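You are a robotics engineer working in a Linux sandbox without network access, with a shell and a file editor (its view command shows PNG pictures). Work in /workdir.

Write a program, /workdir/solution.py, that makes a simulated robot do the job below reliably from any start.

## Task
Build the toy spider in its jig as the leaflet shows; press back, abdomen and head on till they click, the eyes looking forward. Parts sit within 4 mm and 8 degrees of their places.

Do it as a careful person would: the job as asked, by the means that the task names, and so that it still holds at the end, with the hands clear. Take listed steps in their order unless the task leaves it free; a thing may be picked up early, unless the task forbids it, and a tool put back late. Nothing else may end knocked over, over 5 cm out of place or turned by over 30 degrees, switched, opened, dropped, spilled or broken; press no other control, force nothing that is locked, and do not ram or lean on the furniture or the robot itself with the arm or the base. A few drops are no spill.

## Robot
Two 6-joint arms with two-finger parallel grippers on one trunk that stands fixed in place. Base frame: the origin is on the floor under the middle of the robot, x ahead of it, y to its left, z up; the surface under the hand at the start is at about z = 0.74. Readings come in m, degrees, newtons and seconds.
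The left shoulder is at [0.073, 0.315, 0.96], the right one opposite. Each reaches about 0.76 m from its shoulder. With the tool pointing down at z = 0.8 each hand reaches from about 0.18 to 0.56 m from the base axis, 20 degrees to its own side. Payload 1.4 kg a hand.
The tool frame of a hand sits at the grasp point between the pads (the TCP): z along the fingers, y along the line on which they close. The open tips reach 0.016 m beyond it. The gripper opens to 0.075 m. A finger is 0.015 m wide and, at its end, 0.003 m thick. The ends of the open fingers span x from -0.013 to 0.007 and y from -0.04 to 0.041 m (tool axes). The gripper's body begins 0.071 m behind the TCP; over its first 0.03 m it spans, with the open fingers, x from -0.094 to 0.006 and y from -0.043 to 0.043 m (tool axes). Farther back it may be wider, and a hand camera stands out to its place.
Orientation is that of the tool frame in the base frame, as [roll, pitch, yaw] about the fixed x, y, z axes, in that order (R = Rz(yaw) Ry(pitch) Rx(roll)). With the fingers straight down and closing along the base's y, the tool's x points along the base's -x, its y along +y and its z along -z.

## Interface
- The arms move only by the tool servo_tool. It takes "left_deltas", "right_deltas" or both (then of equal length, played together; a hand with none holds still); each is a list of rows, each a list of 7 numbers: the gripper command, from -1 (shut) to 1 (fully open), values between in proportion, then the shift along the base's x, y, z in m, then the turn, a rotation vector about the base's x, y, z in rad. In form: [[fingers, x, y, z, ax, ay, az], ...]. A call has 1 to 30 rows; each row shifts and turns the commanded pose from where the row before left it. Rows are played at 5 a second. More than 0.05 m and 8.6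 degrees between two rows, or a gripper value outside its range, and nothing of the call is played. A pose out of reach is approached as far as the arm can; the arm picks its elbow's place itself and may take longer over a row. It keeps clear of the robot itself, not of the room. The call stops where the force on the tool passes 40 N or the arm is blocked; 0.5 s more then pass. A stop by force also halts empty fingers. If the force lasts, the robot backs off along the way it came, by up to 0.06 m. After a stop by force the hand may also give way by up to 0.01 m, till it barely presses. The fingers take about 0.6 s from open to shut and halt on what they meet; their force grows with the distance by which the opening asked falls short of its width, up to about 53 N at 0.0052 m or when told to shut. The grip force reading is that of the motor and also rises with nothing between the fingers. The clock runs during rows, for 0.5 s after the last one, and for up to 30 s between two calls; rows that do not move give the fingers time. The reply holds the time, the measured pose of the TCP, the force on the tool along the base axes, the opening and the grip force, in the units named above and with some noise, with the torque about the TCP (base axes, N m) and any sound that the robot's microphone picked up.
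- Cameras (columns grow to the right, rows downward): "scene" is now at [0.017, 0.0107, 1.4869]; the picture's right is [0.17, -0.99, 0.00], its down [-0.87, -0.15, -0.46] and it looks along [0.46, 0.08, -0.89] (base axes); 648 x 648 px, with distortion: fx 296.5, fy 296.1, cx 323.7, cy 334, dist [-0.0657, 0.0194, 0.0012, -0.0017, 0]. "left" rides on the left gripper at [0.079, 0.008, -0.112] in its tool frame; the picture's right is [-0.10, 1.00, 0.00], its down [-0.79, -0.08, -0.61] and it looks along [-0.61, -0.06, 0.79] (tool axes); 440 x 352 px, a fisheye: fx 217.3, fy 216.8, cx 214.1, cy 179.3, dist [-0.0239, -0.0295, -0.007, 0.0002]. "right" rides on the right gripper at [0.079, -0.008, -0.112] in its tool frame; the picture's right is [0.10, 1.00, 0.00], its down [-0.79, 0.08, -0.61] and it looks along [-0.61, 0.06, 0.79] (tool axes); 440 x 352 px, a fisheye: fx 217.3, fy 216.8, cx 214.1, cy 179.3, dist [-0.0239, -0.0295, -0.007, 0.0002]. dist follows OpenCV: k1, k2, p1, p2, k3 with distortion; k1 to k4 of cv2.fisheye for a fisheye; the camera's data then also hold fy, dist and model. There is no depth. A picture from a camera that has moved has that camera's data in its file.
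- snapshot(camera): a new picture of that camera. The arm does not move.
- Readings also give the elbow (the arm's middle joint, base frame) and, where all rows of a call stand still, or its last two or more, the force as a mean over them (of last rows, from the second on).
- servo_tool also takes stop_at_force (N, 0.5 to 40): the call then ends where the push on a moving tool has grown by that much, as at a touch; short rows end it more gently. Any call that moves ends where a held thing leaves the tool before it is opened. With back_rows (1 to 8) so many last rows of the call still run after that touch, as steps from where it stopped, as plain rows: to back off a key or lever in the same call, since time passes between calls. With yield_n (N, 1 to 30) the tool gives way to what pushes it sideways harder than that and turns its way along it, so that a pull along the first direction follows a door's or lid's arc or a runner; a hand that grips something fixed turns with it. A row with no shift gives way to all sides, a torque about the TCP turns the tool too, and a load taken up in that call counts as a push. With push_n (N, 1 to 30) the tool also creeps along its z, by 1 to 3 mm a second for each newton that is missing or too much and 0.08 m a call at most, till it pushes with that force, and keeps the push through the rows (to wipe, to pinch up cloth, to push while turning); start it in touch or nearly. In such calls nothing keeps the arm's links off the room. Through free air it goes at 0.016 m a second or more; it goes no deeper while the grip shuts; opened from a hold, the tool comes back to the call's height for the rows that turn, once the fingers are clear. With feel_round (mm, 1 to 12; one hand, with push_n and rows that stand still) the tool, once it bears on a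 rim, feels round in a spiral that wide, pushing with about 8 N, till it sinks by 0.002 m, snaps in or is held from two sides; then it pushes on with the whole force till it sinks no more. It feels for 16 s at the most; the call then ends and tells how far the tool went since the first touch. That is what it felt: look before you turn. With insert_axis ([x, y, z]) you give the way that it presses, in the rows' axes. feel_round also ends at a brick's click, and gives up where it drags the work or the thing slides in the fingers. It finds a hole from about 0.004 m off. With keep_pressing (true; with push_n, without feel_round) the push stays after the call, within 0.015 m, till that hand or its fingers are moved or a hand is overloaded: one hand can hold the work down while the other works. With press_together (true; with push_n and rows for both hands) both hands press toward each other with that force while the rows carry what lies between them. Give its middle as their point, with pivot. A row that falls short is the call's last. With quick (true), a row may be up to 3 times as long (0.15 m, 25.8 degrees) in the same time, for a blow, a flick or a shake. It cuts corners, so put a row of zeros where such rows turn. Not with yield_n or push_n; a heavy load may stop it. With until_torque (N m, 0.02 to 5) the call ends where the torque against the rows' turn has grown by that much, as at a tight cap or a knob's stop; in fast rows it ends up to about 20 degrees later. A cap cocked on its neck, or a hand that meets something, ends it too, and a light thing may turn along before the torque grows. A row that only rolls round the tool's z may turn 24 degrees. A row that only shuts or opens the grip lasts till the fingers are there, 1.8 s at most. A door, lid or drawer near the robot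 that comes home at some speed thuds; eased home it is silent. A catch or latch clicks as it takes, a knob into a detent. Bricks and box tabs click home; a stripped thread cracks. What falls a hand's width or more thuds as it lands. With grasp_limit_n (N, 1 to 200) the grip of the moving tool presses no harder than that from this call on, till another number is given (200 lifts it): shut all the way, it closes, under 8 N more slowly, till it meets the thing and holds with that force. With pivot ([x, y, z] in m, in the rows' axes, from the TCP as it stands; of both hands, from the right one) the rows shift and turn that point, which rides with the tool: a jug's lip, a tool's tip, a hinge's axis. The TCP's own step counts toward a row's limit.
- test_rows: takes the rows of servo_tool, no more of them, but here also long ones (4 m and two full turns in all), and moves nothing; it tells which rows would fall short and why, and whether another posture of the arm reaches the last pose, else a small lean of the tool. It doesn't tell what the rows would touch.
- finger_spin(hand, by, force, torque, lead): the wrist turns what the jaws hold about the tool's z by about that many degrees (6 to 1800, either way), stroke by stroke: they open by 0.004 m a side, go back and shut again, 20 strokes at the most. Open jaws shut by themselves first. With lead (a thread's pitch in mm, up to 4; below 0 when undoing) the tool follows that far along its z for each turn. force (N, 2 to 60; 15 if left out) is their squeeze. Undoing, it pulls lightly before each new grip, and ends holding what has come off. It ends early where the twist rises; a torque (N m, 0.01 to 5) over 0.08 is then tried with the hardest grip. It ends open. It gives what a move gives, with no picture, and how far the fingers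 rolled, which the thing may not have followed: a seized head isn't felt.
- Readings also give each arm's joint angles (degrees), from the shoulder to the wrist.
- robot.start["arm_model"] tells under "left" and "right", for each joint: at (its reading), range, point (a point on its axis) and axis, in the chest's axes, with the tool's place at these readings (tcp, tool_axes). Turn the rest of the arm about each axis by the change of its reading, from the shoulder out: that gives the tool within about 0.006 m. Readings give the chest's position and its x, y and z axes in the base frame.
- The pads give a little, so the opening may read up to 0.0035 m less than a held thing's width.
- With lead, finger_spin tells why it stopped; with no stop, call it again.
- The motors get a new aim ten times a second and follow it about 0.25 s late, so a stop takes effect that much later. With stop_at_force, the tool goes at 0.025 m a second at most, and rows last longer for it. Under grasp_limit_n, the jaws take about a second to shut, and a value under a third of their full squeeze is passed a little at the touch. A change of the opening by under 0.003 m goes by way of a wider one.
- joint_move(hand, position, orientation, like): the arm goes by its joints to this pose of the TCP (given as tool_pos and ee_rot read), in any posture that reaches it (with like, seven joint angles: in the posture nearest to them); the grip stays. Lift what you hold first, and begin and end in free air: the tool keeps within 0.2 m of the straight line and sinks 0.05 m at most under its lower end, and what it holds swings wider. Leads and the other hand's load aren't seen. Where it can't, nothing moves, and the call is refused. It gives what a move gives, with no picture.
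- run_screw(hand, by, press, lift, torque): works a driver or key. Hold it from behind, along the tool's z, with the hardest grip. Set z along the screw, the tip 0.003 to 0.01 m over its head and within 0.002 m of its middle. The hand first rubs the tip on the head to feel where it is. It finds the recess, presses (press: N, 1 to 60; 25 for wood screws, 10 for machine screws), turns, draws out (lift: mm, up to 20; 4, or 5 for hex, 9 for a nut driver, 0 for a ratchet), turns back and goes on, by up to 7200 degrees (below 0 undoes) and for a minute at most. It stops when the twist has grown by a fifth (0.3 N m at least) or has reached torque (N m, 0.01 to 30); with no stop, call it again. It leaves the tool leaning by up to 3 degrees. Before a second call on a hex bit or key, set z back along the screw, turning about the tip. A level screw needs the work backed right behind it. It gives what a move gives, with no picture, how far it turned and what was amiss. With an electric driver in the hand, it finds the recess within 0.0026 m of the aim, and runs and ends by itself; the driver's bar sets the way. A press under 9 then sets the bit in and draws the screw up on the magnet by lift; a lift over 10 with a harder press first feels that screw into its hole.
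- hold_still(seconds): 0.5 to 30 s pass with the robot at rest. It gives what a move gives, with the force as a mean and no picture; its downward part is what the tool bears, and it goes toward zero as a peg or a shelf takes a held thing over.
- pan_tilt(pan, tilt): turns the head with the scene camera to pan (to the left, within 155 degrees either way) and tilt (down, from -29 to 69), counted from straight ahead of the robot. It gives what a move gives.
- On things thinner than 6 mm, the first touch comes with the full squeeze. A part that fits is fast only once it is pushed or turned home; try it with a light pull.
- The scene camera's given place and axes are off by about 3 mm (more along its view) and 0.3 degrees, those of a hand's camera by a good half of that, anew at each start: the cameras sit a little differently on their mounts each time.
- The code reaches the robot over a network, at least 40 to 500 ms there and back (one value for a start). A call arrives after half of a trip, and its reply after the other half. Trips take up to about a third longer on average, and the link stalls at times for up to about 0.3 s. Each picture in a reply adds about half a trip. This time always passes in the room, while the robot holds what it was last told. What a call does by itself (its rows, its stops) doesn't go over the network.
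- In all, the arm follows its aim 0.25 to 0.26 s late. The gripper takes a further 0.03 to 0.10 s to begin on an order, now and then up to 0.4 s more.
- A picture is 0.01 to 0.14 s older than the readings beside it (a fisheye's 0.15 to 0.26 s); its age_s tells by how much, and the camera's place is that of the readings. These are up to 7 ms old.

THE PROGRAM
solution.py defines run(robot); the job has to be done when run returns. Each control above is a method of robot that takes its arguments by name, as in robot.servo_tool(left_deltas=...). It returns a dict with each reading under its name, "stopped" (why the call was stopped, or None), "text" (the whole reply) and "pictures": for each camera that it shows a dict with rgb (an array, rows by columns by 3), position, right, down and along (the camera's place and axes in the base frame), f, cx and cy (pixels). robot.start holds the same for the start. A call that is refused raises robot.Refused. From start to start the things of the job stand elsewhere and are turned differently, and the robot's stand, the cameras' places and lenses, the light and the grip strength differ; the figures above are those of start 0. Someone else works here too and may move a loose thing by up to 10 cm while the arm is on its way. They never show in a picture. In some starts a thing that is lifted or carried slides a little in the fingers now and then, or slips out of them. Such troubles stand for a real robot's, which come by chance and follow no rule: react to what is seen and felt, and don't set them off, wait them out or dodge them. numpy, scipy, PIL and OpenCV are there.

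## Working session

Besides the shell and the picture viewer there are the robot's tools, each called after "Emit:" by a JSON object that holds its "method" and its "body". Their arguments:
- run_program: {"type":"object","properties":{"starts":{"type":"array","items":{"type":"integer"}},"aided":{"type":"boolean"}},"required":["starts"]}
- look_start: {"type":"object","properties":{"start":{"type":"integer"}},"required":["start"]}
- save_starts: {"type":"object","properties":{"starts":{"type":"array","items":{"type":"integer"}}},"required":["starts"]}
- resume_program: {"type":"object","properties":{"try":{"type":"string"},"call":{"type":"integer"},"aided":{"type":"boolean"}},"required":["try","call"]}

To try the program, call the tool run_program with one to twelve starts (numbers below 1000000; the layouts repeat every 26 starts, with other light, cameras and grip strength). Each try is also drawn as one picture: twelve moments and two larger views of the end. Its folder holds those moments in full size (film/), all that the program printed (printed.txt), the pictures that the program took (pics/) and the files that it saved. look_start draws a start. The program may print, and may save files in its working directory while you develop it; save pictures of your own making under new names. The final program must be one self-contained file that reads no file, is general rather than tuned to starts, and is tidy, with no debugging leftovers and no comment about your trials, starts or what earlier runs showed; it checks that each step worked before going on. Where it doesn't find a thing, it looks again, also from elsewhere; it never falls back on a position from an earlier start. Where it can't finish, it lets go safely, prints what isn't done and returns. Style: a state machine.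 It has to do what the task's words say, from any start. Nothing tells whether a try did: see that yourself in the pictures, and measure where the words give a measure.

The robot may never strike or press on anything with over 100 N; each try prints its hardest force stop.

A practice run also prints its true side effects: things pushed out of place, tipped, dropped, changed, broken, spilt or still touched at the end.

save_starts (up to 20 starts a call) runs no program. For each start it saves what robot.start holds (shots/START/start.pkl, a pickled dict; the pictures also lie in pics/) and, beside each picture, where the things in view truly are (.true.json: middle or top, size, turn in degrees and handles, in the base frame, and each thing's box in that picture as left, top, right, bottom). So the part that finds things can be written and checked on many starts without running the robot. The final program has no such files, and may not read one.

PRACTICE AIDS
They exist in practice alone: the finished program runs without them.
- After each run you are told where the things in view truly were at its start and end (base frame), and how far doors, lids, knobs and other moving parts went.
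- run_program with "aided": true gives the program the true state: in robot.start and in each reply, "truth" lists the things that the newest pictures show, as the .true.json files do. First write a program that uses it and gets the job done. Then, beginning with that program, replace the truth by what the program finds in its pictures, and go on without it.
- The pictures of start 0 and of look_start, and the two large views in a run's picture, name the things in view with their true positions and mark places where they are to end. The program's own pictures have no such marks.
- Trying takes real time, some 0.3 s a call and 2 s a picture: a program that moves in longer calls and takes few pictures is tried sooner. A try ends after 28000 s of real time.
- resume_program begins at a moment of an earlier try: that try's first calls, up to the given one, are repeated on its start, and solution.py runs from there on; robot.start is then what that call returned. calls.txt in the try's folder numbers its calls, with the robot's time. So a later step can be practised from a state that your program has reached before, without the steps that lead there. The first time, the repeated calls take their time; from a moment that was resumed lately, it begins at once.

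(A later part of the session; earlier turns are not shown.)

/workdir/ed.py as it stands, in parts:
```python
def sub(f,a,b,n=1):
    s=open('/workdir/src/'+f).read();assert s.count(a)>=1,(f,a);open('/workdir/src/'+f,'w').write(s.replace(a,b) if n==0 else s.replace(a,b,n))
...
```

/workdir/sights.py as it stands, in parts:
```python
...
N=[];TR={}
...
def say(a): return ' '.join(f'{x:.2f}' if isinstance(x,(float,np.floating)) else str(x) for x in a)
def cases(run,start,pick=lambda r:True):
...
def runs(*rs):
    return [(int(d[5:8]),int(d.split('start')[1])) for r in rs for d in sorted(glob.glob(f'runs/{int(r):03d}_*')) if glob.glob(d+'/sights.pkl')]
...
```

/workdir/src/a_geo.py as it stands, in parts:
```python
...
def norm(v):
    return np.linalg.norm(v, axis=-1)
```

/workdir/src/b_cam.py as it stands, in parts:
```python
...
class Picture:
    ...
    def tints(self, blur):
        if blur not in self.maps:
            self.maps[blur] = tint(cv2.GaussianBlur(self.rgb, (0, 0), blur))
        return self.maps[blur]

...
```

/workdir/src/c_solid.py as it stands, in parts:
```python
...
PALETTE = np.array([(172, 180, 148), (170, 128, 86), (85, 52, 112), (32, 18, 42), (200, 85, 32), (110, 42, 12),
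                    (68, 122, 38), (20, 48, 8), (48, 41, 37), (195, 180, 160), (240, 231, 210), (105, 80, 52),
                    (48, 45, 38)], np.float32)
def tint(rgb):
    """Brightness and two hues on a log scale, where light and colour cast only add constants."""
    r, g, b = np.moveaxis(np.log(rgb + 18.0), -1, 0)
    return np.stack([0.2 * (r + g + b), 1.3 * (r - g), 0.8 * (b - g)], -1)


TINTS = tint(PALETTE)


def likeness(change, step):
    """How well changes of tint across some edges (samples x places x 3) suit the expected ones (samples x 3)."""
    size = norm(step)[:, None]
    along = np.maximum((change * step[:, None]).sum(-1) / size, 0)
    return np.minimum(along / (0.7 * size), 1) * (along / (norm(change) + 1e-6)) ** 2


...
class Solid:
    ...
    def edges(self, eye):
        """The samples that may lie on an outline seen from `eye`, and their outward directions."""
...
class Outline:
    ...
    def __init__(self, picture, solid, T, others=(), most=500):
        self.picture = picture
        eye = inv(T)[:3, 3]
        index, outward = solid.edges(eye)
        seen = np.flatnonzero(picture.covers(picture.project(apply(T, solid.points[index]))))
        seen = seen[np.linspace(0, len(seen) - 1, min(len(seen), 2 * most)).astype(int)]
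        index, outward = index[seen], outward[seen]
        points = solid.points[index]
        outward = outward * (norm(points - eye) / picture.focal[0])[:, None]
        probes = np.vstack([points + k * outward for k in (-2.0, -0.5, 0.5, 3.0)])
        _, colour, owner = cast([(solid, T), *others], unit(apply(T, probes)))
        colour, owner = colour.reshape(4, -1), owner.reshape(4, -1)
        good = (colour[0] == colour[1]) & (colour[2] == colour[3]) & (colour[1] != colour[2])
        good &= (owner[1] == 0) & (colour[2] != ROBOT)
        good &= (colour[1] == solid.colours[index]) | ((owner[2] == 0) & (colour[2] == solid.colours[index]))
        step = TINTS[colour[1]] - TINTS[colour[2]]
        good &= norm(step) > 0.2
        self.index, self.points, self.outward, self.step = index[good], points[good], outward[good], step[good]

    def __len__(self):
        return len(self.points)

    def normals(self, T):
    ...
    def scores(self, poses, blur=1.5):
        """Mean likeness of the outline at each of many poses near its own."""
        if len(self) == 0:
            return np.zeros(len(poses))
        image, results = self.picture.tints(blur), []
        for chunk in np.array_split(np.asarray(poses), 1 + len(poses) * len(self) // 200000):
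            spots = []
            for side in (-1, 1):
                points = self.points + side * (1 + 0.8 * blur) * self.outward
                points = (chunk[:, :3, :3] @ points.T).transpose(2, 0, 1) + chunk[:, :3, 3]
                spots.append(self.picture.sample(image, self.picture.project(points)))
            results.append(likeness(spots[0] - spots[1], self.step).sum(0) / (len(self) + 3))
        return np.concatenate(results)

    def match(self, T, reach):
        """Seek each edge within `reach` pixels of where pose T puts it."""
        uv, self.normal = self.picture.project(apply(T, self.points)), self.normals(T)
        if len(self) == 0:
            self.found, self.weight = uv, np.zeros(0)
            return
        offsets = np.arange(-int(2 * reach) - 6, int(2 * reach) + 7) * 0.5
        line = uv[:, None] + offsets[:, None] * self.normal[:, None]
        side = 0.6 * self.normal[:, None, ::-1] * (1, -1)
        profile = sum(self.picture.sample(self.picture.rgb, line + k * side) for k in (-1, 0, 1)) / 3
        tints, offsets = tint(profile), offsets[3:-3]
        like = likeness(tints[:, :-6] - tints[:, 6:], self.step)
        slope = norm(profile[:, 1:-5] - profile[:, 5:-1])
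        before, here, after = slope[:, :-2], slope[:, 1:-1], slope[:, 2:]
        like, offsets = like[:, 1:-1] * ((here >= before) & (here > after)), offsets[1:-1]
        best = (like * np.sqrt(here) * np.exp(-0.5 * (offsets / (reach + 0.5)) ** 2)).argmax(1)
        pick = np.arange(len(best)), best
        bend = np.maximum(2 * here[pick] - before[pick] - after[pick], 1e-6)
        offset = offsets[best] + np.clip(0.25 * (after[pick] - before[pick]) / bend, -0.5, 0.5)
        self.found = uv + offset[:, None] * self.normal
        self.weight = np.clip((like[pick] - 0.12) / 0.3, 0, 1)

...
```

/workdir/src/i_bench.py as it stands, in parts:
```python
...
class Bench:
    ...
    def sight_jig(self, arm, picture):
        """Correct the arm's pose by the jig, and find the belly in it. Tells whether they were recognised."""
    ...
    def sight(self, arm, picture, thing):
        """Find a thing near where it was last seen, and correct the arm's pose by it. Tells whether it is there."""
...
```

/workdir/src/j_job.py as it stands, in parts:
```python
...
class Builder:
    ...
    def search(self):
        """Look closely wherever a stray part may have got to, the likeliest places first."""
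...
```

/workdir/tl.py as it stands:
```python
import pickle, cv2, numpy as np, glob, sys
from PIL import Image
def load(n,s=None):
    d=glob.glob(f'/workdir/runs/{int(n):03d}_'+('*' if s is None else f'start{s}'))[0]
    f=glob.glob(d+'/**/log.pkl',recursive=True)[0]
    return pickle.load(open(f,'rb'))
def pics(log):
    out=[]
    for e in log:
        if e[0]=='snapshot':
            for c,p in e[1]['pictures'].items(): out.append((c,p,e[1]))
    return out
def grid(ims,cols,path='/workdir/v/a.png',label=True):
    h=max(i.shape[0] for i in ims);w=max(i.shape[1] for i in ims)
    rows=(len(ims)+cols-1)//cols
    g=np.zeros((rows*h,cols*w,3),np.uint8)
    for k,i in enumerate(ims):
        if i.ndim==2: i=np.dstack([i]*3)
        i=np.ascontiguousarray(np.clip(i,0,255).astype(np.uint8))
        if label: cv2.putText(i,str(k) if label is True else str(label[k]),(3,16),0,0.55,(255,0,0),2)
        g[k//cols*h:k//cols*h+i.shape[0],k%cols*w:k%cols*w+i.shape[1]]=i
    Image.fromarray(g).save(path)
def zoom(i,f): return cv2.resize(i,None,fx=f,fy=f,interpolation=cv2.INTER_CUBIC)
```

```bash
cd /workdir && cat t20.py; echo ----; cat t19.py; echo ----; cat dev.py | head -60; cat src/z_log.py; grep -n "loose\|=====\|TROUBLE" runs/022_start118/notes.txt | head -50 | cut -c1-170
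```

```text
from sights import *
for r,b,arm,ps,t in cases(21,13,lambda r:r['k']=='hunt' and r['p']==45):
    around=r['rest'][0];scene=[x for x in b.near(around,.35) if x is not t];b.align(ps,scene)
    H=Hunt(ps,t.shape,scene+[b.leaflet],around)
    print([(x['centre'],x['tilt'],x['yaw']) for x in r['truth'] if 'long' in x['name']])
    for h in H.hearts()[:4]:
        sc,T=max((H.climb(rot(UP*y*DEG),h) for y in(-84,-72,-60)),key=lambda x:x[0]);print(h*1000,sc,tilt(T)/DEG,H.suits(T[None,:3,:3],apply(T,t.shape.heart)[None],0))
    g=Thing(t.shape,H.climb(rot(UP*-72*DEG),H.hearts()[1])[1])
    ims=[overlay(p,[g],scene,3,g.heart,130) for p in ps]
    for p,m in zip(ps,H.masks):
        u,v=p.project(apply(inv(p.pose),g.heart)).astype(int);ims.append(cv2.resize(np.dstack([(m[max(0,v-65):v+65,max(0,u-65):u+65]*255).astype(np.uint8)]*3),(390,390)))
    grid(ims,4)
----
from sights import *
run,s,pn=map(int,sys.argv[1].split(':'))
arms={}
for r,b,arm,ps,t in cases(run,s,lambda r:r['p']<=pn):
    if arm: arms[arm.name]=arm
b.hunt(ps,t,r['rest'][0]);P=Planner(list(arms.values()),b,t);print(t.pose)
for a in arms.values():
    G=GRASPS[t.shape];st=a.strain(t.pose@np.array([g.pose for g in G]))
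    print(a.name,sorted([(round(P.room(t.pose@g.pose,g.opening_before)*1000,1),round(g.cost),round(x),round(tilt(-t.pose@g.pose)/DEG),P.cramp(t.pose@g.pose,g.opening_before)<1e9) for g,x in zip(G,st) if x<1e9])[::-1][:12])
----
from tl import *
import time
def trace(o):
    global LAST;LAST=o
def note(*a): print(*a)
for f in sorted(glob.glob('/workdir/src/[a-y]_*.py')): exec(compile(open(f).read(),f,'exec'))
np.set_printoptions(precision=3,suppress=True,linewidth=200)
def shots(log):
    out=[];last=log[0][1]
    for e in log:
        if e[0]=='snapshot':
            for c,p in e[1]['pictures'].items():
                q=Picture(p);q.cam=c;q.read=last;q.truth=e[1].get('truth');out.append(q)
        elif 'left_tool_pos' in e[1]: last=e[1]
    return out
def toolT(r,h): return pose(Rotation.from_euler('xyz',r[h+'_ee_rot'],degrees=True).as_matrix(),r[h+'_tool_pos'])
def draw(pic,items,f=3,crop=None,gam=0.7):
    im=zoom((255*(pic.rgb/255)**gam).astype(np.uint8),f)
    for o,T in items:
        uv=pic.project(apply(T,o.points))
        ok=(np.abs(o.misses(T))<1)&(o.weight>0.2) if hasattr(o,'found') else np.ones(len(uv),bool)
        for p,k in zip(uv,ok):
            cv2.circle(im,tuple(np.round((p+0.5)*f-0.5).astype(int)),1,(0,255,255) if k else (255,0,0),-1)
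    if crop is not None:
        x,y,w,h=crop; x=int(np.clip(x,0,pic.rgb.shape[1]-w));y=int(np.clip(y,0,pic.rgb.shape[0]-h)); im=im[y*f:(y+h)*f,x*f:(x+w)*f]
    return im
def on_plane(pic,C,uv,z):
    d=pic.rays(uv)@C[:3,:3].T
    return C[:3,3]+d*((z-C[2,3])/d[:,2])[:,None]
def gn(fun,x,wfun,prior=None,its=4,eps=1e-5,c=0.6):
    for it in range(its):
        r=fun(x);J=np.array([(fun(x+eps*e)-r)/eps for e in np.eye(len(x))]).T
        w=wfun/(1+(r/c)**2)
        H=J.T@(J*w[:,None]);g=J.T@(w*r)
        if prior is not None: H=H+np.diag(prior);g=g+prior*x
        x=x-np.linalg.solve(H,g)
    return x,H
def fit(pic,solids,T,others,reaches=(6,3,1.5,1)):
    for reach in reaches:
        O=[Outline(pic,s,T,[(t,T) for t in solids if t is not s]+others) for s in solids]
        for o in O:o.match(T,reach)
        x,H=gn(lambda x:np.concatenate([o.misses(T@nudge(x)) for o in O]),np.zeros(6),np.concatenate([o.weight for o in O]),np.r_[[1/0.01**2]*3,[1/0.05**2]*3],c=reach/2.5)
        T=T@nudge(x)
    return T,O
def coarse(pic,solid,T,others,span=7):
    o=Outline(pic,solid,T,others,most=150)
    g=np.arange(-span,span+.1,0.7)*DEG
    F=facing(unit(T[:3,3]))
    Ts=[pose(rot(F@[a,b,c]))@T for a in g for b in g for c in np.array([-4,0,4])*DEG]
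    s=o.scores(Ts);return Ts[s.argmax()],s.max()
def crude_hand(w):
    P=[]
    for sg in(1,-1):
        P.append((np.vstack([box([-2,8],[sg*(w/2-2),sg*(w/2+5)],[18]),box([-65,-8],[sg*(w/2-2),sg*(w/2+35)],[-40]),box([-70,-8],[sg*(w/2-2),sg*(w/2+35)],[-72])]),ROBOT))
    P.append((box([-94,6],[-55,55],[-60,-200]),ROBOT))
    return Solid(P,20)
def regrow(o,solid,pieces):
    c=np.vstack([k for k,_ in pieces])*MM
    a,b=c[solid.ends[o.index,0]],c[solid.ends[o.index,1]]
    return a+solid.share[o.index]*(b-a)


# ---- development only
import pickle, time, traceback
np.set_printoptions(precision=1, suppress=True, linewidth=200)
LOG, NOTES, TRACES = [], [], []


def note(*a):
    NOTES.append(f"c{len(LOG) - 1} p{sum(e[0] == 'snapshot' for e in LOG) - 1} "
                 + " ".join(f"{x:.2f}" if isinstance(x, (float, np.floating)) else str(x) for x in a))


def trace(outlines):
    for (v, t), o in outlines.items():
        T = inv(v.pose) @ t.pose
        TRACES.append((getattr(v, "number", -1), id(t), v.project(apply(T, o.points)).astype(np.float32),
                       (np.abs(o.misses(T)) < 1) & (o.weight > 0.2)))


_init = Picture.__init__


def _numbered(self, data):
    _init(self, data)
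    self.number = sum(e[0] == 'snapshot' for e in LOG) - 1


Picture.__init__ = _numbered


class Logged:
    def __init__(self, robot):
        self._robot, self.start, self.Refused = robot, robot.start, robot.Refused
        LOG.append(("start", robot.start, {}))

    def __getattr__(self, name):
        def call(**k):
            r = getattr(self._robot, name)(**k)
            LOG.append((name, r, k))
            odd = [s for s in r["text"].split("\n") if any(w in s for w in ("heard", "leant", "reach", "stopped", "left the", "slid", "felt", "sank"))]
            if name != "snapshot" and (odd or r["stopped"]):
                note("TEXT", r["stopped"], " | ".join(odd)[:400])
            return r
        return call


_run = run


def run(robot):
    del LOG[:], NOTES[:], TRACES[:], SIGHTS[:]
    t0 = time.process_time()
    try:
        _run(Logged(robot))
    except Exception:
        NOTES.append(traceback.format_exc())
        print(traceback.format_exc()[-600:])
    finally:
        note("cpu", time.process_time() - t0)
        open("notes.txt", "w").write("\n".join(NOTES) + "\n")
        pickle.dump(LOG, open("log.pkl", "wb"))
        pickle.dump(TRACES, open("traces.pkl", "wb"))
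        pickle.dump(SIGHTS, open("sights.pkl", "wb"))


def truth_of(part):
    c = apply(part.pose, (part.shape.solid.corners.min(0) + part.shape.solid.corners.max(0)) / 2 * ((1, 1, 1) if part.shape.is_leg else (0, 0, 1)))
    l = [t for t in LOG[-1][1].get("truth", []) if t["name"].endswith(part.shape.name)]
    if not l: return ""
    t = min(l, key=lambda t: norm(t["centre"] - c))
    return f"TRUE d{(t['centre'] - c) * 1000} z{t['centre'][2]} dyaw {wrap((t['yaw'] - 90 * (not part.shape.is_leg)) * DEG - heading(part.pose[:, 0])) / DEG:.0f} tilt {t['tilt']}"


SIGHTS = []


def _wrap(name):
    old = getattr(Bench, name)

    def f(b, *a):
        P = a[0] if name == 'hunt' else [x for x in a if isinstance(x, Picture)]
        arm = [x for x in a if isinstance(x, Arm)]; th = [x for x in a if isinstance(x, Thing)]; I = lambda t: b.things.index(t) if t in b.things else None
        r = dict(k=name, pics=[(p.number, p.pose, p.pivot, [T for _, T in p.hidden_by]) for p in P], things=[(t.shape.name, t.pose, t.pivot, I(t.base), t.place) for t in b.things], leaflet=b.leaflet.pose,
                 thing=I(th[0]) if th else None, rest=[tuple(x) if isinstance(x, tuple) else x for x in a if isinstance(x, (tuple, np.ndarray))], truth=LOG[-1][1].get('truth'))
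        if arm: r['arm'] = {k: (I(v) if k == 'held' else v.copy() if isinstance(v, np.ndarray) else v) for k, v in vars(arm[0]).items() if k in ('name', 'error', 'doubt', 'sighted_at', 'held', 'in_hand', 'mount', 'pose', 'joints', 'width', 'read')}
        SIGHTS.append(r); r['result'] = old(b, *a); return r['result']
    setattr(Bench, name, f)


for _n in ('sight', 'sight_held', 'sight_jig', 'sight_fitted', 'hunt'):
    _wrap(_n)

if "mishap" not in globals():
    def mishap(builder):
        pass
30:c23 p6 ===== short leg left True 4 14.00 15.10
32:c26 p7 loose 0.96 rack [ 0.3  0.3 -4.8 -1.  -0.2 -0. ] part [2.1 9.  0.  0.  0.  0.5] 
33:c26 p7 loose 0.90 short leg [-0.   0.  -0.1 -0.  -0.   0. ] part [-0.3 -0.5  0.4 -0.5 -0.7 -0.7] TRUE d[-3.   1.2 -0.2] z0.775 dyaw 0 tilt 0
36:c28 p8 loose 0.95 rack [-0.2 -0.2  0.8  0.4 -0.1 -0. ] part [-0.9  1.3  0.  -0.  -0.   0. ] 
37:c28 p8 loose 0.82 short leg [ 0.  0.  0. -0.  0.  0.] part [-0.4 -0.6 -0.5  0.  -0.2 -0.8] TRUE d[-2.2  0.1  0.4] z0.775 dyaw 0 tilt 0
45:c32 p9 loose 0.96 rack [ 0.  -0.2 -0.6  0.3  0.1 -0. ] part [-0.1  1.   0.   0.   0.  -0. ] 
69:c44 p13 ===== short leg left True 5 14.00 15.10
71:c48 p14 loose 0.95 rack [ 0.7 -0.2 -6.5  0.2  0.1 -0.1] part [ 3.8  1.   0.   0.   0.  -0.1] 
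72:c48 p14 loose 0.81 short leg [ 0.   0.  -0.1 -0.   0.  -0. ] part [-0.4 -0.9 -0.7  1.  -0.1 -0.2] TRUE d[-5.4 -0.8  0. ] z0.775 dyaw -0 tilt 0
75:c50 p15 loose 0.95 rack [-0.1  0.   1.3 -0.1 -0.3 -0. ] part [ 0.4 -0.   0.   0.  -0.   0.3] 
76:c50 p15 loose 0.87 short leg [-0.   0.   0.1 -0.  -0.  -0. ] part [-0.2 -0.7 -0.9  0.7 -0.6 -0.4] TRUE d[-5.9 -0.7  0.4] z0.775 dyaw -0 tilt 0
85:c55 p16 loose 0.95 rack [-0.  -0.1 -0.1 -0.2  0.1 -0. ] part [ 0.1  0.3  0.  -0.  -0.   0.1] 
109:c69 p20 ===== short leg right True 15 14.00 41.32
111:c72 p21 loose 0.89 rack [-0.2  0.   1.2  0.6 -0.7 -0. ] part [-6.5  0.1  0.   0.   0.   0.5] 
112:c72 p21 loose 0.90 short leg [-0. -0.  0.  0. -0. -0.] part [ 0.2  0.1 -0.2 -0.  -0.   0.1] TRUE d[5.  8.3 0.1] z0.775 dyaw 0 tilt 0
115:c74 p22 loose 0.93 rack [ 0.1  0.1 -0.1 -0.2  0.1  0. ] part [-0.5 -0.8  0.   0.  -0.  -0. ] 
116:c74 p22 loose 0.83 short leg [-0. -0.  0.  0. -0. -0.] part [-0.   0.2 -0.  -0.2  0.2 -0. ] TRUE d[ 5.8  9.  -0.2] z0.775 dyaw 1 tilt 0
125:c79 p23 loose 0.94 rack [-0.1 -0.2 -0.5  0.1  0.1 -0.1] part [-3.2 -1.1  0.   0.  -0.  -0.7] 
151:c95 p27 ===== short leg left True 15 14.00 41.32
153:c99 p28 loose 0.60 rack [-0.  -0.1 -3.8 -0.3 -2.1  0. ] part [13.3 -3.3  0.   0.   0.   1.3] 
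154:c99 p28 TROUBLE the rack is not seen where it was
161:c104 p29 ===== short leg left True 15 14.00 41.32
163:c108 p30 loose 0.76 rack [ 1.  -1.1 -4.5  1.3  0.2 -0.1] part [ 2.1 -2.4  0.   0.   0.   0.2] 
164:c108 p30 loose 0.93 short leg [ 0.1  0.  -0.2 -0.  -0.  -0. ] part [-0.4  0.1  0.5 -0.  -0.1 -1.9] TRUE d[-4.1 11.2 -0.6] z0.775 dyaw -0 tilt 0
167:c110 p31 loose 0.65 rack [-0.2  0.1  1.5 -0.  -0.1  0. ] part [-0.9 -2.5  0.  -0.  -0.  -0.3] 
168:c110 p31 loose 0.88 short leg [ 0.1  0.  -0.1 -0.   0.  -0. ] part [-0.7  0.1  0.6 -0.1  0.  -1.5] TRUE d[-3.3 13.4 -0.7] z0.775 dyaw -0 tilt 0
177:c115 p32 loose 0.72 rack [ 0.5 -0.1 -1.9 -0.  -0.6  0. ] part [ 1.  -1.3  0.  -0.   0.   0.1] 
203:c131 p36 ===== long leg right True 14 14.00 36.04
205:c134 p37 loose 0.93 rack [-0.5  0.2  2.3  0.3 -0.4 -0. ] part [-9.2  2.9  0.   0.   0.  -0. ] 
206:c134 p37 loose 0.97 long leg [-0.   0.   0.1  0.  -0.   0. ] part [-0.   0.1 -0.  -0.4 -0.6 -0.2] TRUE d[ 6.7 10.1 -0.3] z0.777 dyaw 0 tilt 0
209:c136 p38 loose 0.92 rack [ 0.  -0.   0.3  0.1 -0.3  0. ] part [ 0.   0.   0.   0.  -0.  -0.1] 
210:c136 p38 loose 0.95 long leg [ 0. -0.  0. -0. -0. -0.] part [-0.1  0.   0.2 -0.4 -0.8 -0.3] TRUE d[ 7.  10.1 -0.5] z0.777 dyaw 0 tilt 0
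219:c141 p39 loose 0.92 rack [ 0.2 -0.2 -1.   0.   0.1  0. ] part [ 0.8 -1.1  0.  -0.  -0.  -0.2] 
242:c154 p43 ===== long leg left True 31 14.00 60.42
244:c158 p44 loose 0.39 rack [-0.3 -0.4  3.5  0.4  1.4  0.1] part [15.2  2.6  0.   0.   0.  -1. ] 
245:c158 p44 TROUBLE the rack is not seen where it was
252:c163 p45 ===== long leg left True 32 14.00 60.42
254:c166 p46 loose 0.42 rack [ 0.9 -0.9  1.9 -0.  -0.9 -0. ] part [-1.2  3.2  0.   0.   0.   0.5] 
255:c166 p46 TROUBLE the rack is not seen where it was
262:c171 p47 ===== long leg left True 32 14.00 60.42
264:c175 p48 loose 0.52 rack [ 0.4 -0.3 -2.6  0.2 -0.5 -0.1] part [ 3.8 -0.4  0.   0.   0.   0.2] 
265:c175 p48 TROUBLE the rack is not seen where it was
272:c180 p49 ===== long leg left True 32 14.00 60.42
274:c183 p50 loose 0.34 rack [ 1.3 -1.   0.6  0.1 -0.9 -0. ] part [-1.4  3.8  0.   0.   0.   0.5] 
275:c183 p50 TROUBLE the rack is not seen where it was
282:c188 p51 ===== long leg left True 32 14.00 60.42
284:c192 p52 loose 0.34 rack [ 0.9 -0.9  2.1 -0.3 -0.9 -0. ] part [1.1 3.  0.  0.  0.  0.5] 
285:c192 p52 TROUBLE the rack is not seen where it was
292:c197 p53 ===== long leg left True 32 14.00 60.42
294:c201 p54 loose 0.55 rack [ 1.6 -1.  -1.6  0.2 -1.9 -0.1] part [-5.3  3.9  0.   0.   0.   1.1] 
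```

```bash
cd /workdir && cat > t21.py <<'E'
from sights import *
ims=[]
for r,b,arm,ps,t in cases(22,118,lambda r:r['k']=='sight' and r['p'] in (28,44,50,54)):
    p=ps[0];b.sight(arm,p,t);print(say(N[-1]))
    o=[v for k,v in dev.LAST.items() if k[1] is t][0]
    im=zoom(p.rgb.astype(np.uint8),2)
    for q,k in zip(o.found,o.weight>.2): cv2.circle(im,tuple(np.round((q+.5)*2-.5).astype(int)),1,(0,0,255) if k else (255,0,0),-1)
    ims.append(im)
grid(ims,2)
E
python3 t21.py
```

```text
loose 0.60 rack [-0.  -0.1 -3.8 -0.3 -2.1  0. ] part [13.3 -3.3  0.   0.   0.   1.3] 
loose 0.39 rack [-0.3 -0.4  3.5  0.4  1.4  0.1] part [15.2  2.6  0.   0.   0.  -1. ] 
loose 0.34 rack [ 1.3 -1.   0.6  0.1 -0.9 -0. ] part [-1.4  3.8  0.   0.   0.   0.5] 
loose 0.55 rack [ 1.6 -1.  -1.6  0.2 -1.9 -0.1] part [-5.3  3.9  0.   0.   0.   1.1] 
```

View /workdir/v/a.png

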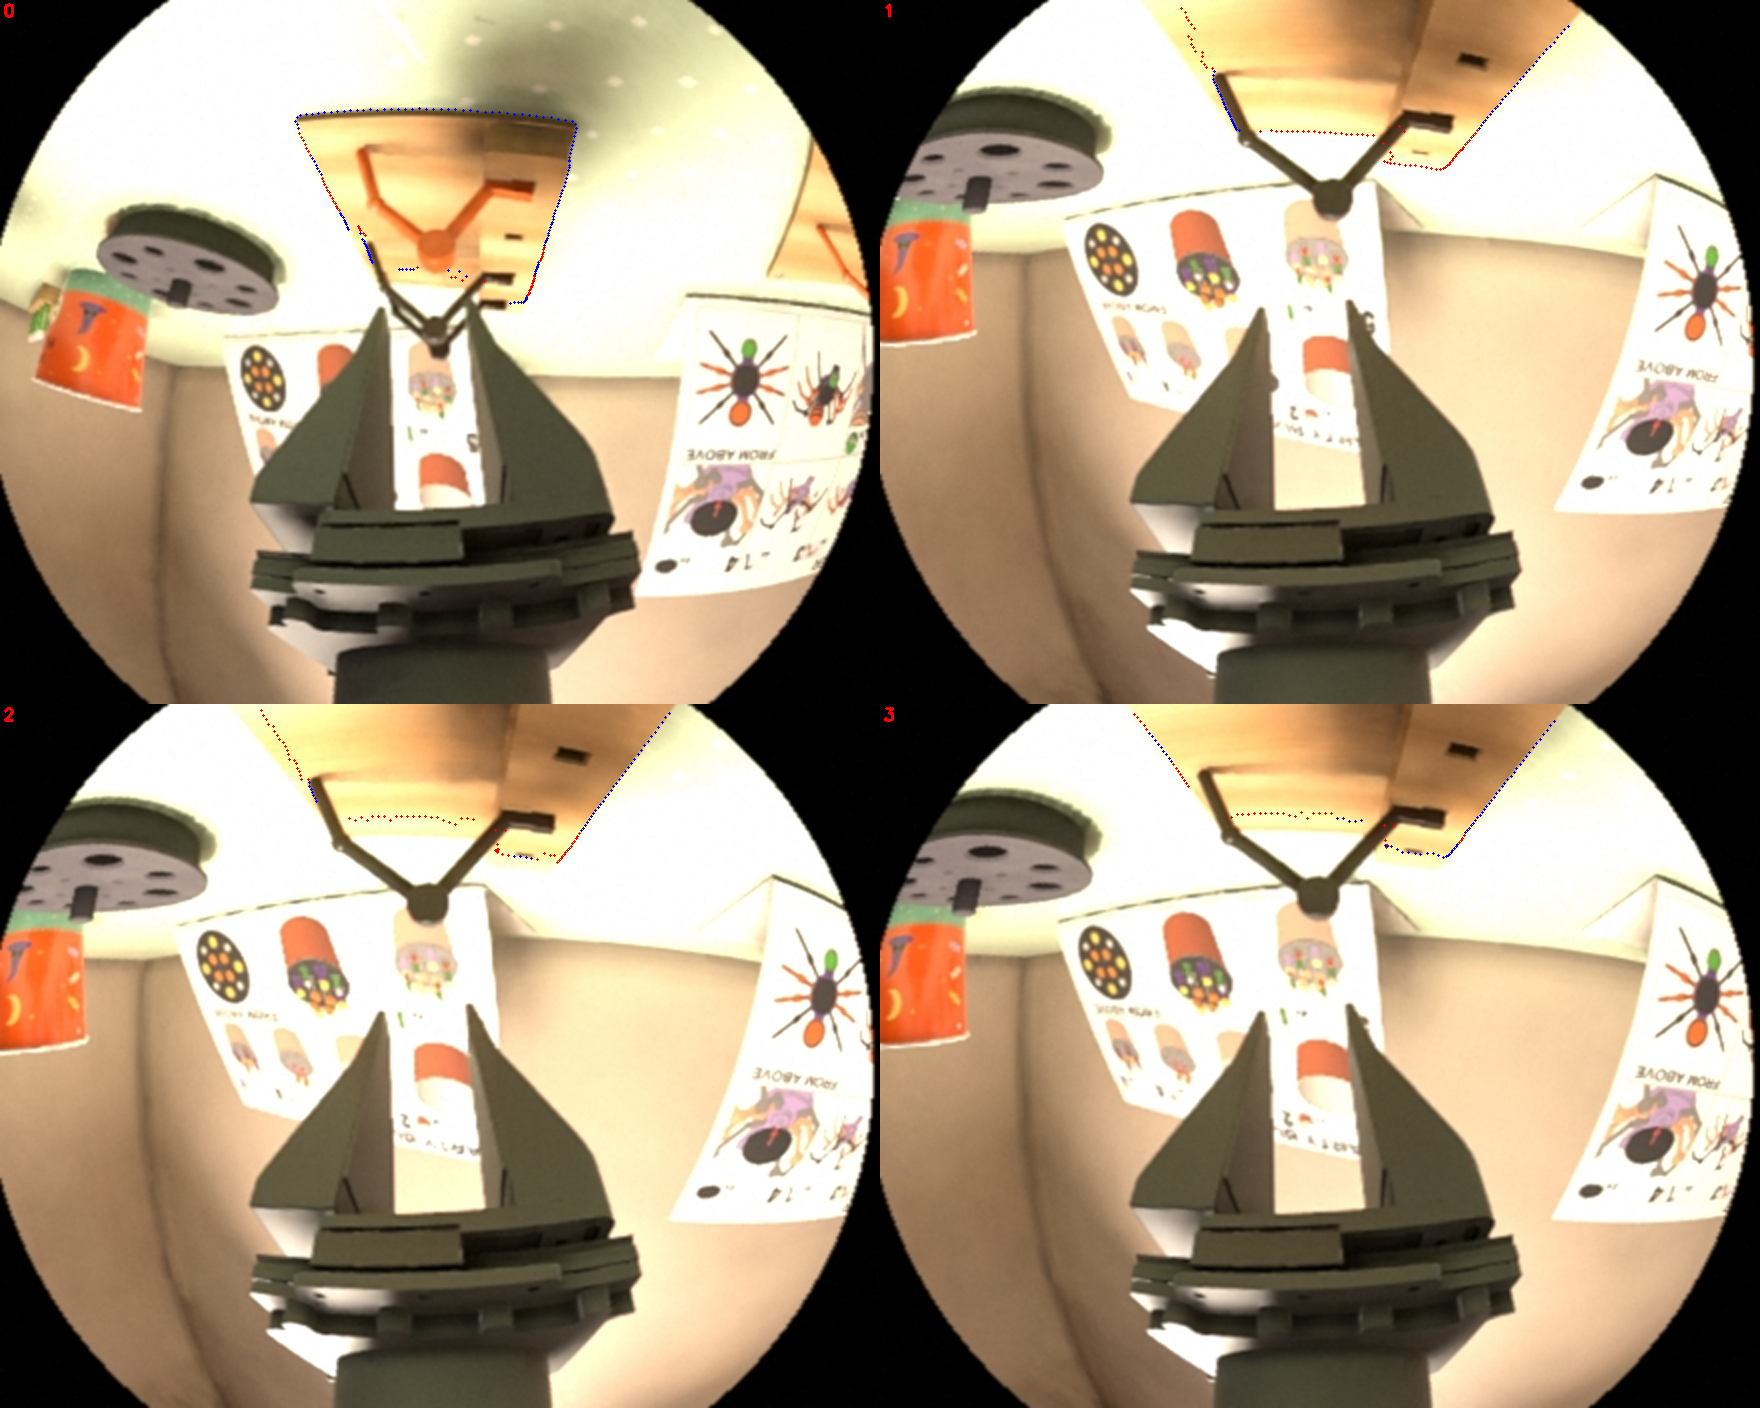

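```bash
cd /workdir && cat > t22.py <<'E'
# shares of all stored sightings -> pickle
from sights import *
out={}
for run,s in runs(*sys.argv[2:]):
    for r,b,arm,ps,t in cases(run,s,lambda r:r['k'] in('sight','sight_jig')):
        p=ps[0]
        if (p.rgb.min(2)>245).mean()<0.04: continue
        if r['k']=='sight':
            b.sight(arm,p,t);sh=N[-1][1]
        else:
            b.sight_jig(arm,p);sh=N[-1][1]
        out[run,s,r['p'],r['k'],r['name']]=(sh,p.pose,(p.rgb.min(2)>245).mean())
pickle.dump(out,open(sys.argv[1],'wb'));print(len(out))
E
time python3 t22.py /tmp/a0.pkl 22
```

```text
98
real	0m34.296s
user	0m40.739s
sys	0m1.208s
```

```bash
cd /workdir && python3 t22.py /tmp/a0.pkl 22 14 16 20 && cat ed.py && python3 - <<'E'
from ed import *
sub('c_solid.py','''TINTS = tint(PALETTE)
''','''TINTS = tint(PALETTE)
GLARING_TINTS = tint(np.minimum(2 * PALETTE, 255))      # where a picture is overexposed
GLARE = tint(np.full(3, 238))[0]
''')
sub('c_solid.py','''    size = norm(step)[:, None]
''','''    size = norm(step)[:, None] + 1e-6
''')
sub('c_solid.py','''        self.index, self.points, self.outward, self.step = index[good], points[good], outward[good], step[good]

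    def __len__(self):
        return len(self.points)
''','''        self.points, self.outward, self.step = points[good], outward[good], step[good]
        self.glaring_step = (GLARING_TINTS[colour[1]] - GLARING_TINTS[colour[2]])[good]

    def __len__(self):
        return len(self.points)

    def likeness(self, inner, outer):
        """How well the tints to both sides of some places (samples x places x 3) suit the samples' edges."""
        like, glare = likeness(inner - outer, self.step), np.maximum(inner[..., 0], outer[..., 0]) > GLARE
        return np.maximum(like, glare * likeness(inner - outer, self.glaring_step)) if glare.any() else like
''')
sub('c_solid.py','results.append(likeness(spots[0] - spots[1], self.step).sum(0)','results.append(self.likeness(*spots).sum(0)')
sub('c_solid.py','like = likeness(tints[:, :-6] - tints[:, 6:], self.step)','like = self.likeness(tints[:, :-6], tints[:, 6:])')
E
python3 t22.py /tmp/a1.pkl 22 14 16 20 && python3 - <<'E'
import pickle,numpy as np
a,b=[pickle.load(open(f'/tmp/a{i}.pkl','rb')) for i in(0,1)]
import collections
d=collections.defaultdict(list)
for k in a:
    d[k[3],k[4] if k[3]=='sight' else ''].append((a[k][0],b[k][0],np.linalg.norm((a[k][1]-b[k][1])[:3,3])*1000))
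    if b[k][0]<.7 or abs(a[k][0]-b[k][0])>.25: print(k,round(a[k][0],2),round(b[k][0],2),round(a[k][2],2),round(np.linalg.norm((a[k][1]-b[k][1])[:3,3])*1000,1))
for k,v in d.items(): v=np.array(v);print(k,len(v),v.mean(0).round(2),v.min(0).round(2),v.max(0).round(2))
E
```

```text
160
def sub(f,a,b,n=1):
    s=open('/workdir/src/'+f).read();assert s.count(a)>=1,(f,a);open('/workdir/src/'+f,'w').write(s.replace(a,b) if n==0 else s.replace(a,b,n))
def between(f,a,b,new):
    """replace from the start of a up to (not including) b"""
    s=open('/workdir/src/'+f).read();i=s.index(a);j=s.index(b,i+1) if b else len(s);open('/workdir/src/'+f,'w').write(s[:i]+new+s[j:])
160
(22, 116, 65, 'sight', 'back') 0.13 0.13 0.05 0.0
(22, 118, 13, 'sight_jig', '') 0.58 0.96 0.08 0.5
(22, 118, 17, 'sight_jig', 'short leg') 0.71 0.97 0.07 0.4
(22, 118, 18, 'sight_jig', 'short leg') 0.6 0.97 0.1 0.8
(22, 118, 19, 'sight_jig', 'short leg') 0.67 0.97 0.08 0.6
(22, 118, 28, 'sight', 'rack') 0.6 0.92 0.18 6.7
(22, 118, 31, 'sight', 'rack') 0.65 0.92 0.17 0.3
(22, 118, 35, 'sight_jig', 'short leg') 0.56 0.85 0.14 0.1
(22, 118, 44, 'sight', 'rack') 0.39 0.91 0.19 10.4
(22, 118, 46, 'sight', 'rack') 0.42 0.9 0.18 3.2
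(22, 118, 48, 'sight', 'rack') 0.52 0.92 0.13 1.0
(22, 118, 50, 'sight', 'rack') 0.34 0.92 0.2 2.8
(22, 118, 52, 'sight', 'rack') 0.34 0.92 0.19 3.0
(22, 118, 54, 'sight', 'rack') 0.55 0.92 0.16 3.0
(22, 118, 56, 'sight', 'rack') 0.51 0.87 0.15 1.2
(22, 118, 58, 'sight', 'rack') 0.46 0.91 0.15 0.8
(22, 118, 60, 'sight', 'rack') 0.59 0.94 0.13 0.8
(22, 118, 62, 'sight', 'rack') 0.45 0.91 0.18 3.7
(22, 118, 64, 'sight', 'rack') 0.53 0.93 0.16 2.8
(22, 118, 66, 'sight', 'rack') 0.41 0.86 0.17 0.9
(22, 118, 68, 'sight', 'rack') 0.49 0.93 0.17 2.7
(22, 118, 70, 'sight', 'rack') 0.5 0.93 0.14 1.5
(22, 118, 73, 'sight', 'rack') 0.55 0.94 0.12 2.1
(22, 118, 76, 'sight', 'rack') 0.53 0.93 0.13 2.6
(22, 118, 79, 'sight', 'rack') 0.31 0.96 0.17 2.7
(22, 118, 81, 'sight', 'rack') 0.61 0.89 0.13 2.1
(22, 118, 82, 'sight', 'rack') 0.36 0.93 0.2 2.8
(22, 118, 84, 'sight', 'rack') 0.37 0.89 0.17 0.7
(22, 118, 86, 'sight', 'rack') 0.49 0.88 0.17 3.1
('sight_jig', '') 62 [0.89 0.93 0.13] [0.56 0.8  0.  ] [0.97 0.97 0.94]
('sight', 'rack') 60 [0.74 0.93 1.06] [0.31 0.86 0.  ] [ 0.97  0.97 10.43]
('sight', 'short leg') 14 [0.9  0.9  0.04] [0.83 0.83 0.  ] [0.95 0.95 0.21]
('sight', 'long leg') 16 [0.93 0.93 0.02] [0.75 0.75 0.  ] [0.98 0.98 0.1 ]
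('sight', 'back') 3 [0.69 0.69 0.  ] [0.13 0.13 0.  ] [0.97 0.97 0.  ]
('sight', 'abdomen') 2 [0.91 0.91 0.  ] [0.9 0.9 0. ] [0.93 0.93 0.  ]
('sight', 'head') 3 [0.86 0.86 0.  ] [0.74 0.74 0.  ] [0.98 0.98 0.  ]
```

```bash
cd /workdir && for s in 107 111 115 116; do echo "== $s"; n=$(grep -n TROUBLE runs/022_start$s/notes.txt | head -1 | cut -d: -f1); sed -n "$((n-11)),$((n+12))p" runs/022_start$s/notes.txt | grep -v "settle\|align" | cut -c1-175; done
```

```text
== 107
c251 p71 ===== abdomen right True 11 50.00 30.00
c251 p71 STATE APPROACH t=522
c255 p72 loose 0.95 abdomen [-0.   0.   0.8  0.1 -0.1  0. ] part [-1.5  2.   0.   0.   0.  -0. ] TRUE d[-2.5 -3.   0. ] z0.764 dyaw -171 tilt 0
c255 p72 STATE PICK t=532
c257 p73 loose 0.88 abdomen [-0.  -0.   1.2  0.2 -0.1  0. ] part [-0.4  1.5  0.   0.   0.  -0. ] TRUE d[-2.1 -4.5  0. ] z0.764 dyaw -171 tilt 0
c257 p73 miss 2.01
c258 p73 MISS 1.18
c259 p73 at grasp [ 0.1  0.5  0.9  0.1  0.1 -0.2] 2.40
c260 p73 closed 46.50 1.83
c260 p73 TROUBLE the fingers missed the abdomen
c260 p73 STATE RECOVER t=544
c262 p73 STATE CHOOSE t=547
c262 p73 STATE PLAN t=547
c262 p73 ===== abdomen right True 12 50.00 30.00
c262 p73 STATE APPROACH t=547
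c265 p74 loose 0.95 abdomen [ 0.   0.  -0.4 -0.  -0.1  0. ] part [1.9 0.8 0.  0.  0.  0. ] TRUE d[-4.  -4.3  0. ] z0.764 dyaw -171 tilt 0
c265 p74 STATE PICK t=552
c267 p75 loose 0.86 abdomen [ 0.  -0.   0.3 -0.  -0.   0. ] part [-0.   0.4  0.   0.   0.  -0. ] TRUE d[-4.  -4.7  0. ] z0.764 dyaw -171 tilt 0
c267 p75 miss 1.19
c267 p75 MISS 1.19
c268 p75 at grasp [ 0.8 -0.7  1.7 -0.2  0.5 -0.1] 3.20
== 111
c235 p67 FITTED short leg 0.81 [ 0.5 -0.7 -0.4 -0.2  0.2 -0.6] TRUE d[-3.2  0.   0.2] z0.775 dyaw -1 tilt 0
c235 p67 FITTED long leg 0.95 [ 0.1 -0.3  0.3 -0.3 -0.3  1.7] TRUE d[-3.1  0.1 -0.7] z0.777 dyaw -1 tilt 0
c235 p67 FITTED long leg 0.82 [ 0.1  0.2 -1.7 -0.5 -2.4 -0.5] TRUE d[-1.1 -0.3 -0.2] z0.777 dyaw 0 tilt 0
c235 p67 STATE CHOOSE t=443
c235 p67 STATE PLAN t=443
c235 p67 ===== back left True 7 56.00 15.01
c235 p67 STATE APPROACH t=443
c238 p68 loose 0.97 back [ 0.  -0.  -2.3  0.1  0.   0. ] part [ 5.2 -3.   0.   0.   0.  -0. ] TRUE d[-3.2  6.3  0.3] z0.752 dyaw -164 tilt 0
c238 p68 STATE PICK t=449
c240 p69 loose 0.09 back [-0.  -0.  -0.1  0.  -0.   0. ] part [-31.5  -7.7   0.    0.    0.   -0. ] TRUE d[-34.7   0.9   0.3] z0.752 dyaw -162 tilt 0
c240 p69 TROUBLE the back is not seen where it was
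c240 p69 STATE RECOVER t=453
c242 p69 STATE CHOOSE t=456
c242 p69 STATE SEARCH t=456
c254 p72 hunt [(1.19, 0.94, 2, 5), (1.19, 0.94, 2, 5), (1.19, 0.94, 2, 5), (1.19, 0.94, 2, 5), (0.93, 0.66, 179, 15)]
c254 p72 FOUND 0.00 3.88 TRUE d[-2.2 -1.1  0.3] z0.752 dyaw -49 tilt 0
c254 p72 STATE CHOOSE t=485
c254 p72 STATE PLAN t=485
c254 p72 ===== back right True 22 56.00 40.01
c254 p72 STATE APPROACH t=485
== 115
c241 p69 PRESS 0 0.00 1.35 2.32
c242 p69 TEXT None heard: snap
c242 p69 PRESS 0 -3.00 -0.60 4.81
c242 p69 STATE RELEASE t=431
c246 p70 jig 0.93 0.76 [ 0.3 -0.7 -1.6 -0.2  0.3 -0.1] belly [ 0.3  0.4 -0.2]
c246 p70 FITTED back 0.82 [ 0.4  0.9 -1.5  1.8 -1.4 -0. ] TRUE d[-2.4 -0.9  1.5] z0.781 dyaw -11 tilt 0
c246 p70 STATE CHOOSE t=435
c246 p70 STATE PLAN t=435
c246 p70 ===== abdomen right True 15 50.00 40.01
c246 p70 STATE APPROACH t=435
c250 p71 loose 0.15 abdomen [-0.1 -0.   0.3 -0.   0.  -0. ] part [ 39.1 -25.8   0.    0.    0.   -0. ] TRUE d[33.9  7.8  0. ] z0.764 dyaw 137 tilt 0
c250 p71 TROUBLE the abdomen is not seen where it was
c250 p71 STATE RECOVER t=442
c251 p71 STATE CHOOSE t=443
c251 p71 STATE SEARCH t=443
c262 p74 hunt [(0.83, 0.81, 0, 1), (0.82, 0.8, 0, 1), (0.82, 0.8, 0, 1), (0.82, 0.8, 0, 0), (0.7, 0.73, 121, 3)]
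c262 p74 FOUND 0.00 0.70 TRUE d[-2.4  0.2 -0. ] z0.764 dyaw -55 tilt 0
c262 p74 STATE CHOOSE t=464
c262 p74 STATE PLAN t=464
c262 p74 ===== abdomen right True 15 50.00 39.99
c262 p74 STATE APPROACH t=464
== 116
c218 p63 FITTED short leg 0.95 [ 0.6 -0.2 -0.1 -0.1  0.3 -0.2] TRUE d[-1.  -7.1 -0.1] z0.775 dyaw -0 tilt 0
c218 p63 FITTED long leg 0.95 [ 0.7 -0.4 -0.3 -0.9 -0.4  0.5] TRUE d[-1.5 -7.2 -0.3] z0.777 dyaw 0 tilt 0
c218 p63 FITTED long leg 0.71 [ 0.2  0.3 -0.6  0.5 -0.4  1. ] TRUE d[-0.  -7.8  0.3] z0.777 dyaw -0 tilt 0
c218 p63 STATE CHOOSE t=470
c218 p63 STATE PLAN t=470
c218 p63 ===== back left True 10 56.00 25.00
c218 p63 STATE APPROACH t=470
c221 p64 loose 0.97 back [ 0.  -0.  -0.6 -0.   0.   0. ] part [-2.9  0.4  0.   0.   0.  -0. ] TRUE d[ 0.9 -7.4  0. ] z0.752 dyaw 14 tilt 0
c221 p64 STATE PICK t=476
c223 p65 loose 0.13 back [-0.   0.   0.1 -0.  -0.   0. ] part [35.3 19.   0.   0.   0.  -0. ] TRUE d[38.6 15.6  0. ] z0.752 dyaw 17 tilt 0
c223 p65 TROUBLE the back is not seen where it was
c223 p65 STATE RECOVER t=481
c225 p65 STATE CHOOSE t=485
c225 p65 STATE SEARCH t=485
c236 p68 hunt [(1.27, 0.98, 1, 1), (1.27, 0.98, 1, 1), (1.27, 0.98, 1, 1), (1.27, 0.98, 1, 1), (0.92, 0.64, 178, 10)]
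c236 p68 FOUND 0.00 0.55 TRUE d[-0.4 -8.7  0.3] z0.752 dyaw 34 tilt 0
c236 p68 STATE CHOOSE t=508
c236 p68 STATE PLAN t=508
c236 p68 ===== back left True 18 56.00 35.00
c236 p68 STATE APPROACH t=508
```

```bash
cd /workdir && python3 - <<'E'
from tl import *
import re,collections
for s,nm,cs in((111,'back',(238,239,240,254)),(116,'back',(221,222,223,236)),(115,'abdomen',(0,246,250,262))):
    L=load(22,s)
    print(s,[(c,[tuple(t['centre'][:2]) for t in (L[c][1].get('truth') or []) if t['name'].endswith(nm)]) for c in cs])
d=collections.defaultdict(list)
for f in glob.glob('runs/0[12][2-9]_*/notes.txt'):
    k=None
    for l in open(f):
        m=re.search(r'===== (.*) (left|right) (True|False) \d+ ([\d.]+)',l)
        if m:k=(m[1].split()[-1],m[4])
        m=re.search(r' closed ([\d.]+)',l)
        if m and k:d[k].append(float(m[1]))
for k,v in d.items(): print(k,len(v),np.percentile(v,[0,2,10,50,90,100]).round(1))
E
```

```text
111 [(238, [(0.302, -0.012)]), (239, [(0.239, -0.025)]), (240, [(0.239, -0.025)]), (254, [(0.239, -0.025)])]
116 [(221, [(0.609, 0.278)]), (222, [(0.682, 0.32)]), (223, [(0.682, 0.32)]), (236, [(0.682, 0.32)])]
115 [(0, [(0.502, -0.148)]), (246, [(0.575, -0.165)]), (250, [(0.575, -0.165)]), (262, [(0.575, -0.165)])]
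('leg', '14.00') 361 [ 4.9  5.2 13.2 13.3 13.4 54.5]
('leg', '12.00') 11 [ 5.1  6.3 10.9 11.1 13.3 13.3]
('back', '56.00') 49 [46.7 47.  47.8 54.2 54.8 54.9]
('head', '34.00') 57 [ 0.  32.  32.3 32.5 32.9 33. ]
('abdomen', '50.00') 39 [32.2 43.1 46.8 47.4 48.3 48.4]
('leg', '6.00') 21 [ 4.9  4.9  5.   5.1  5.2 54.7]
```

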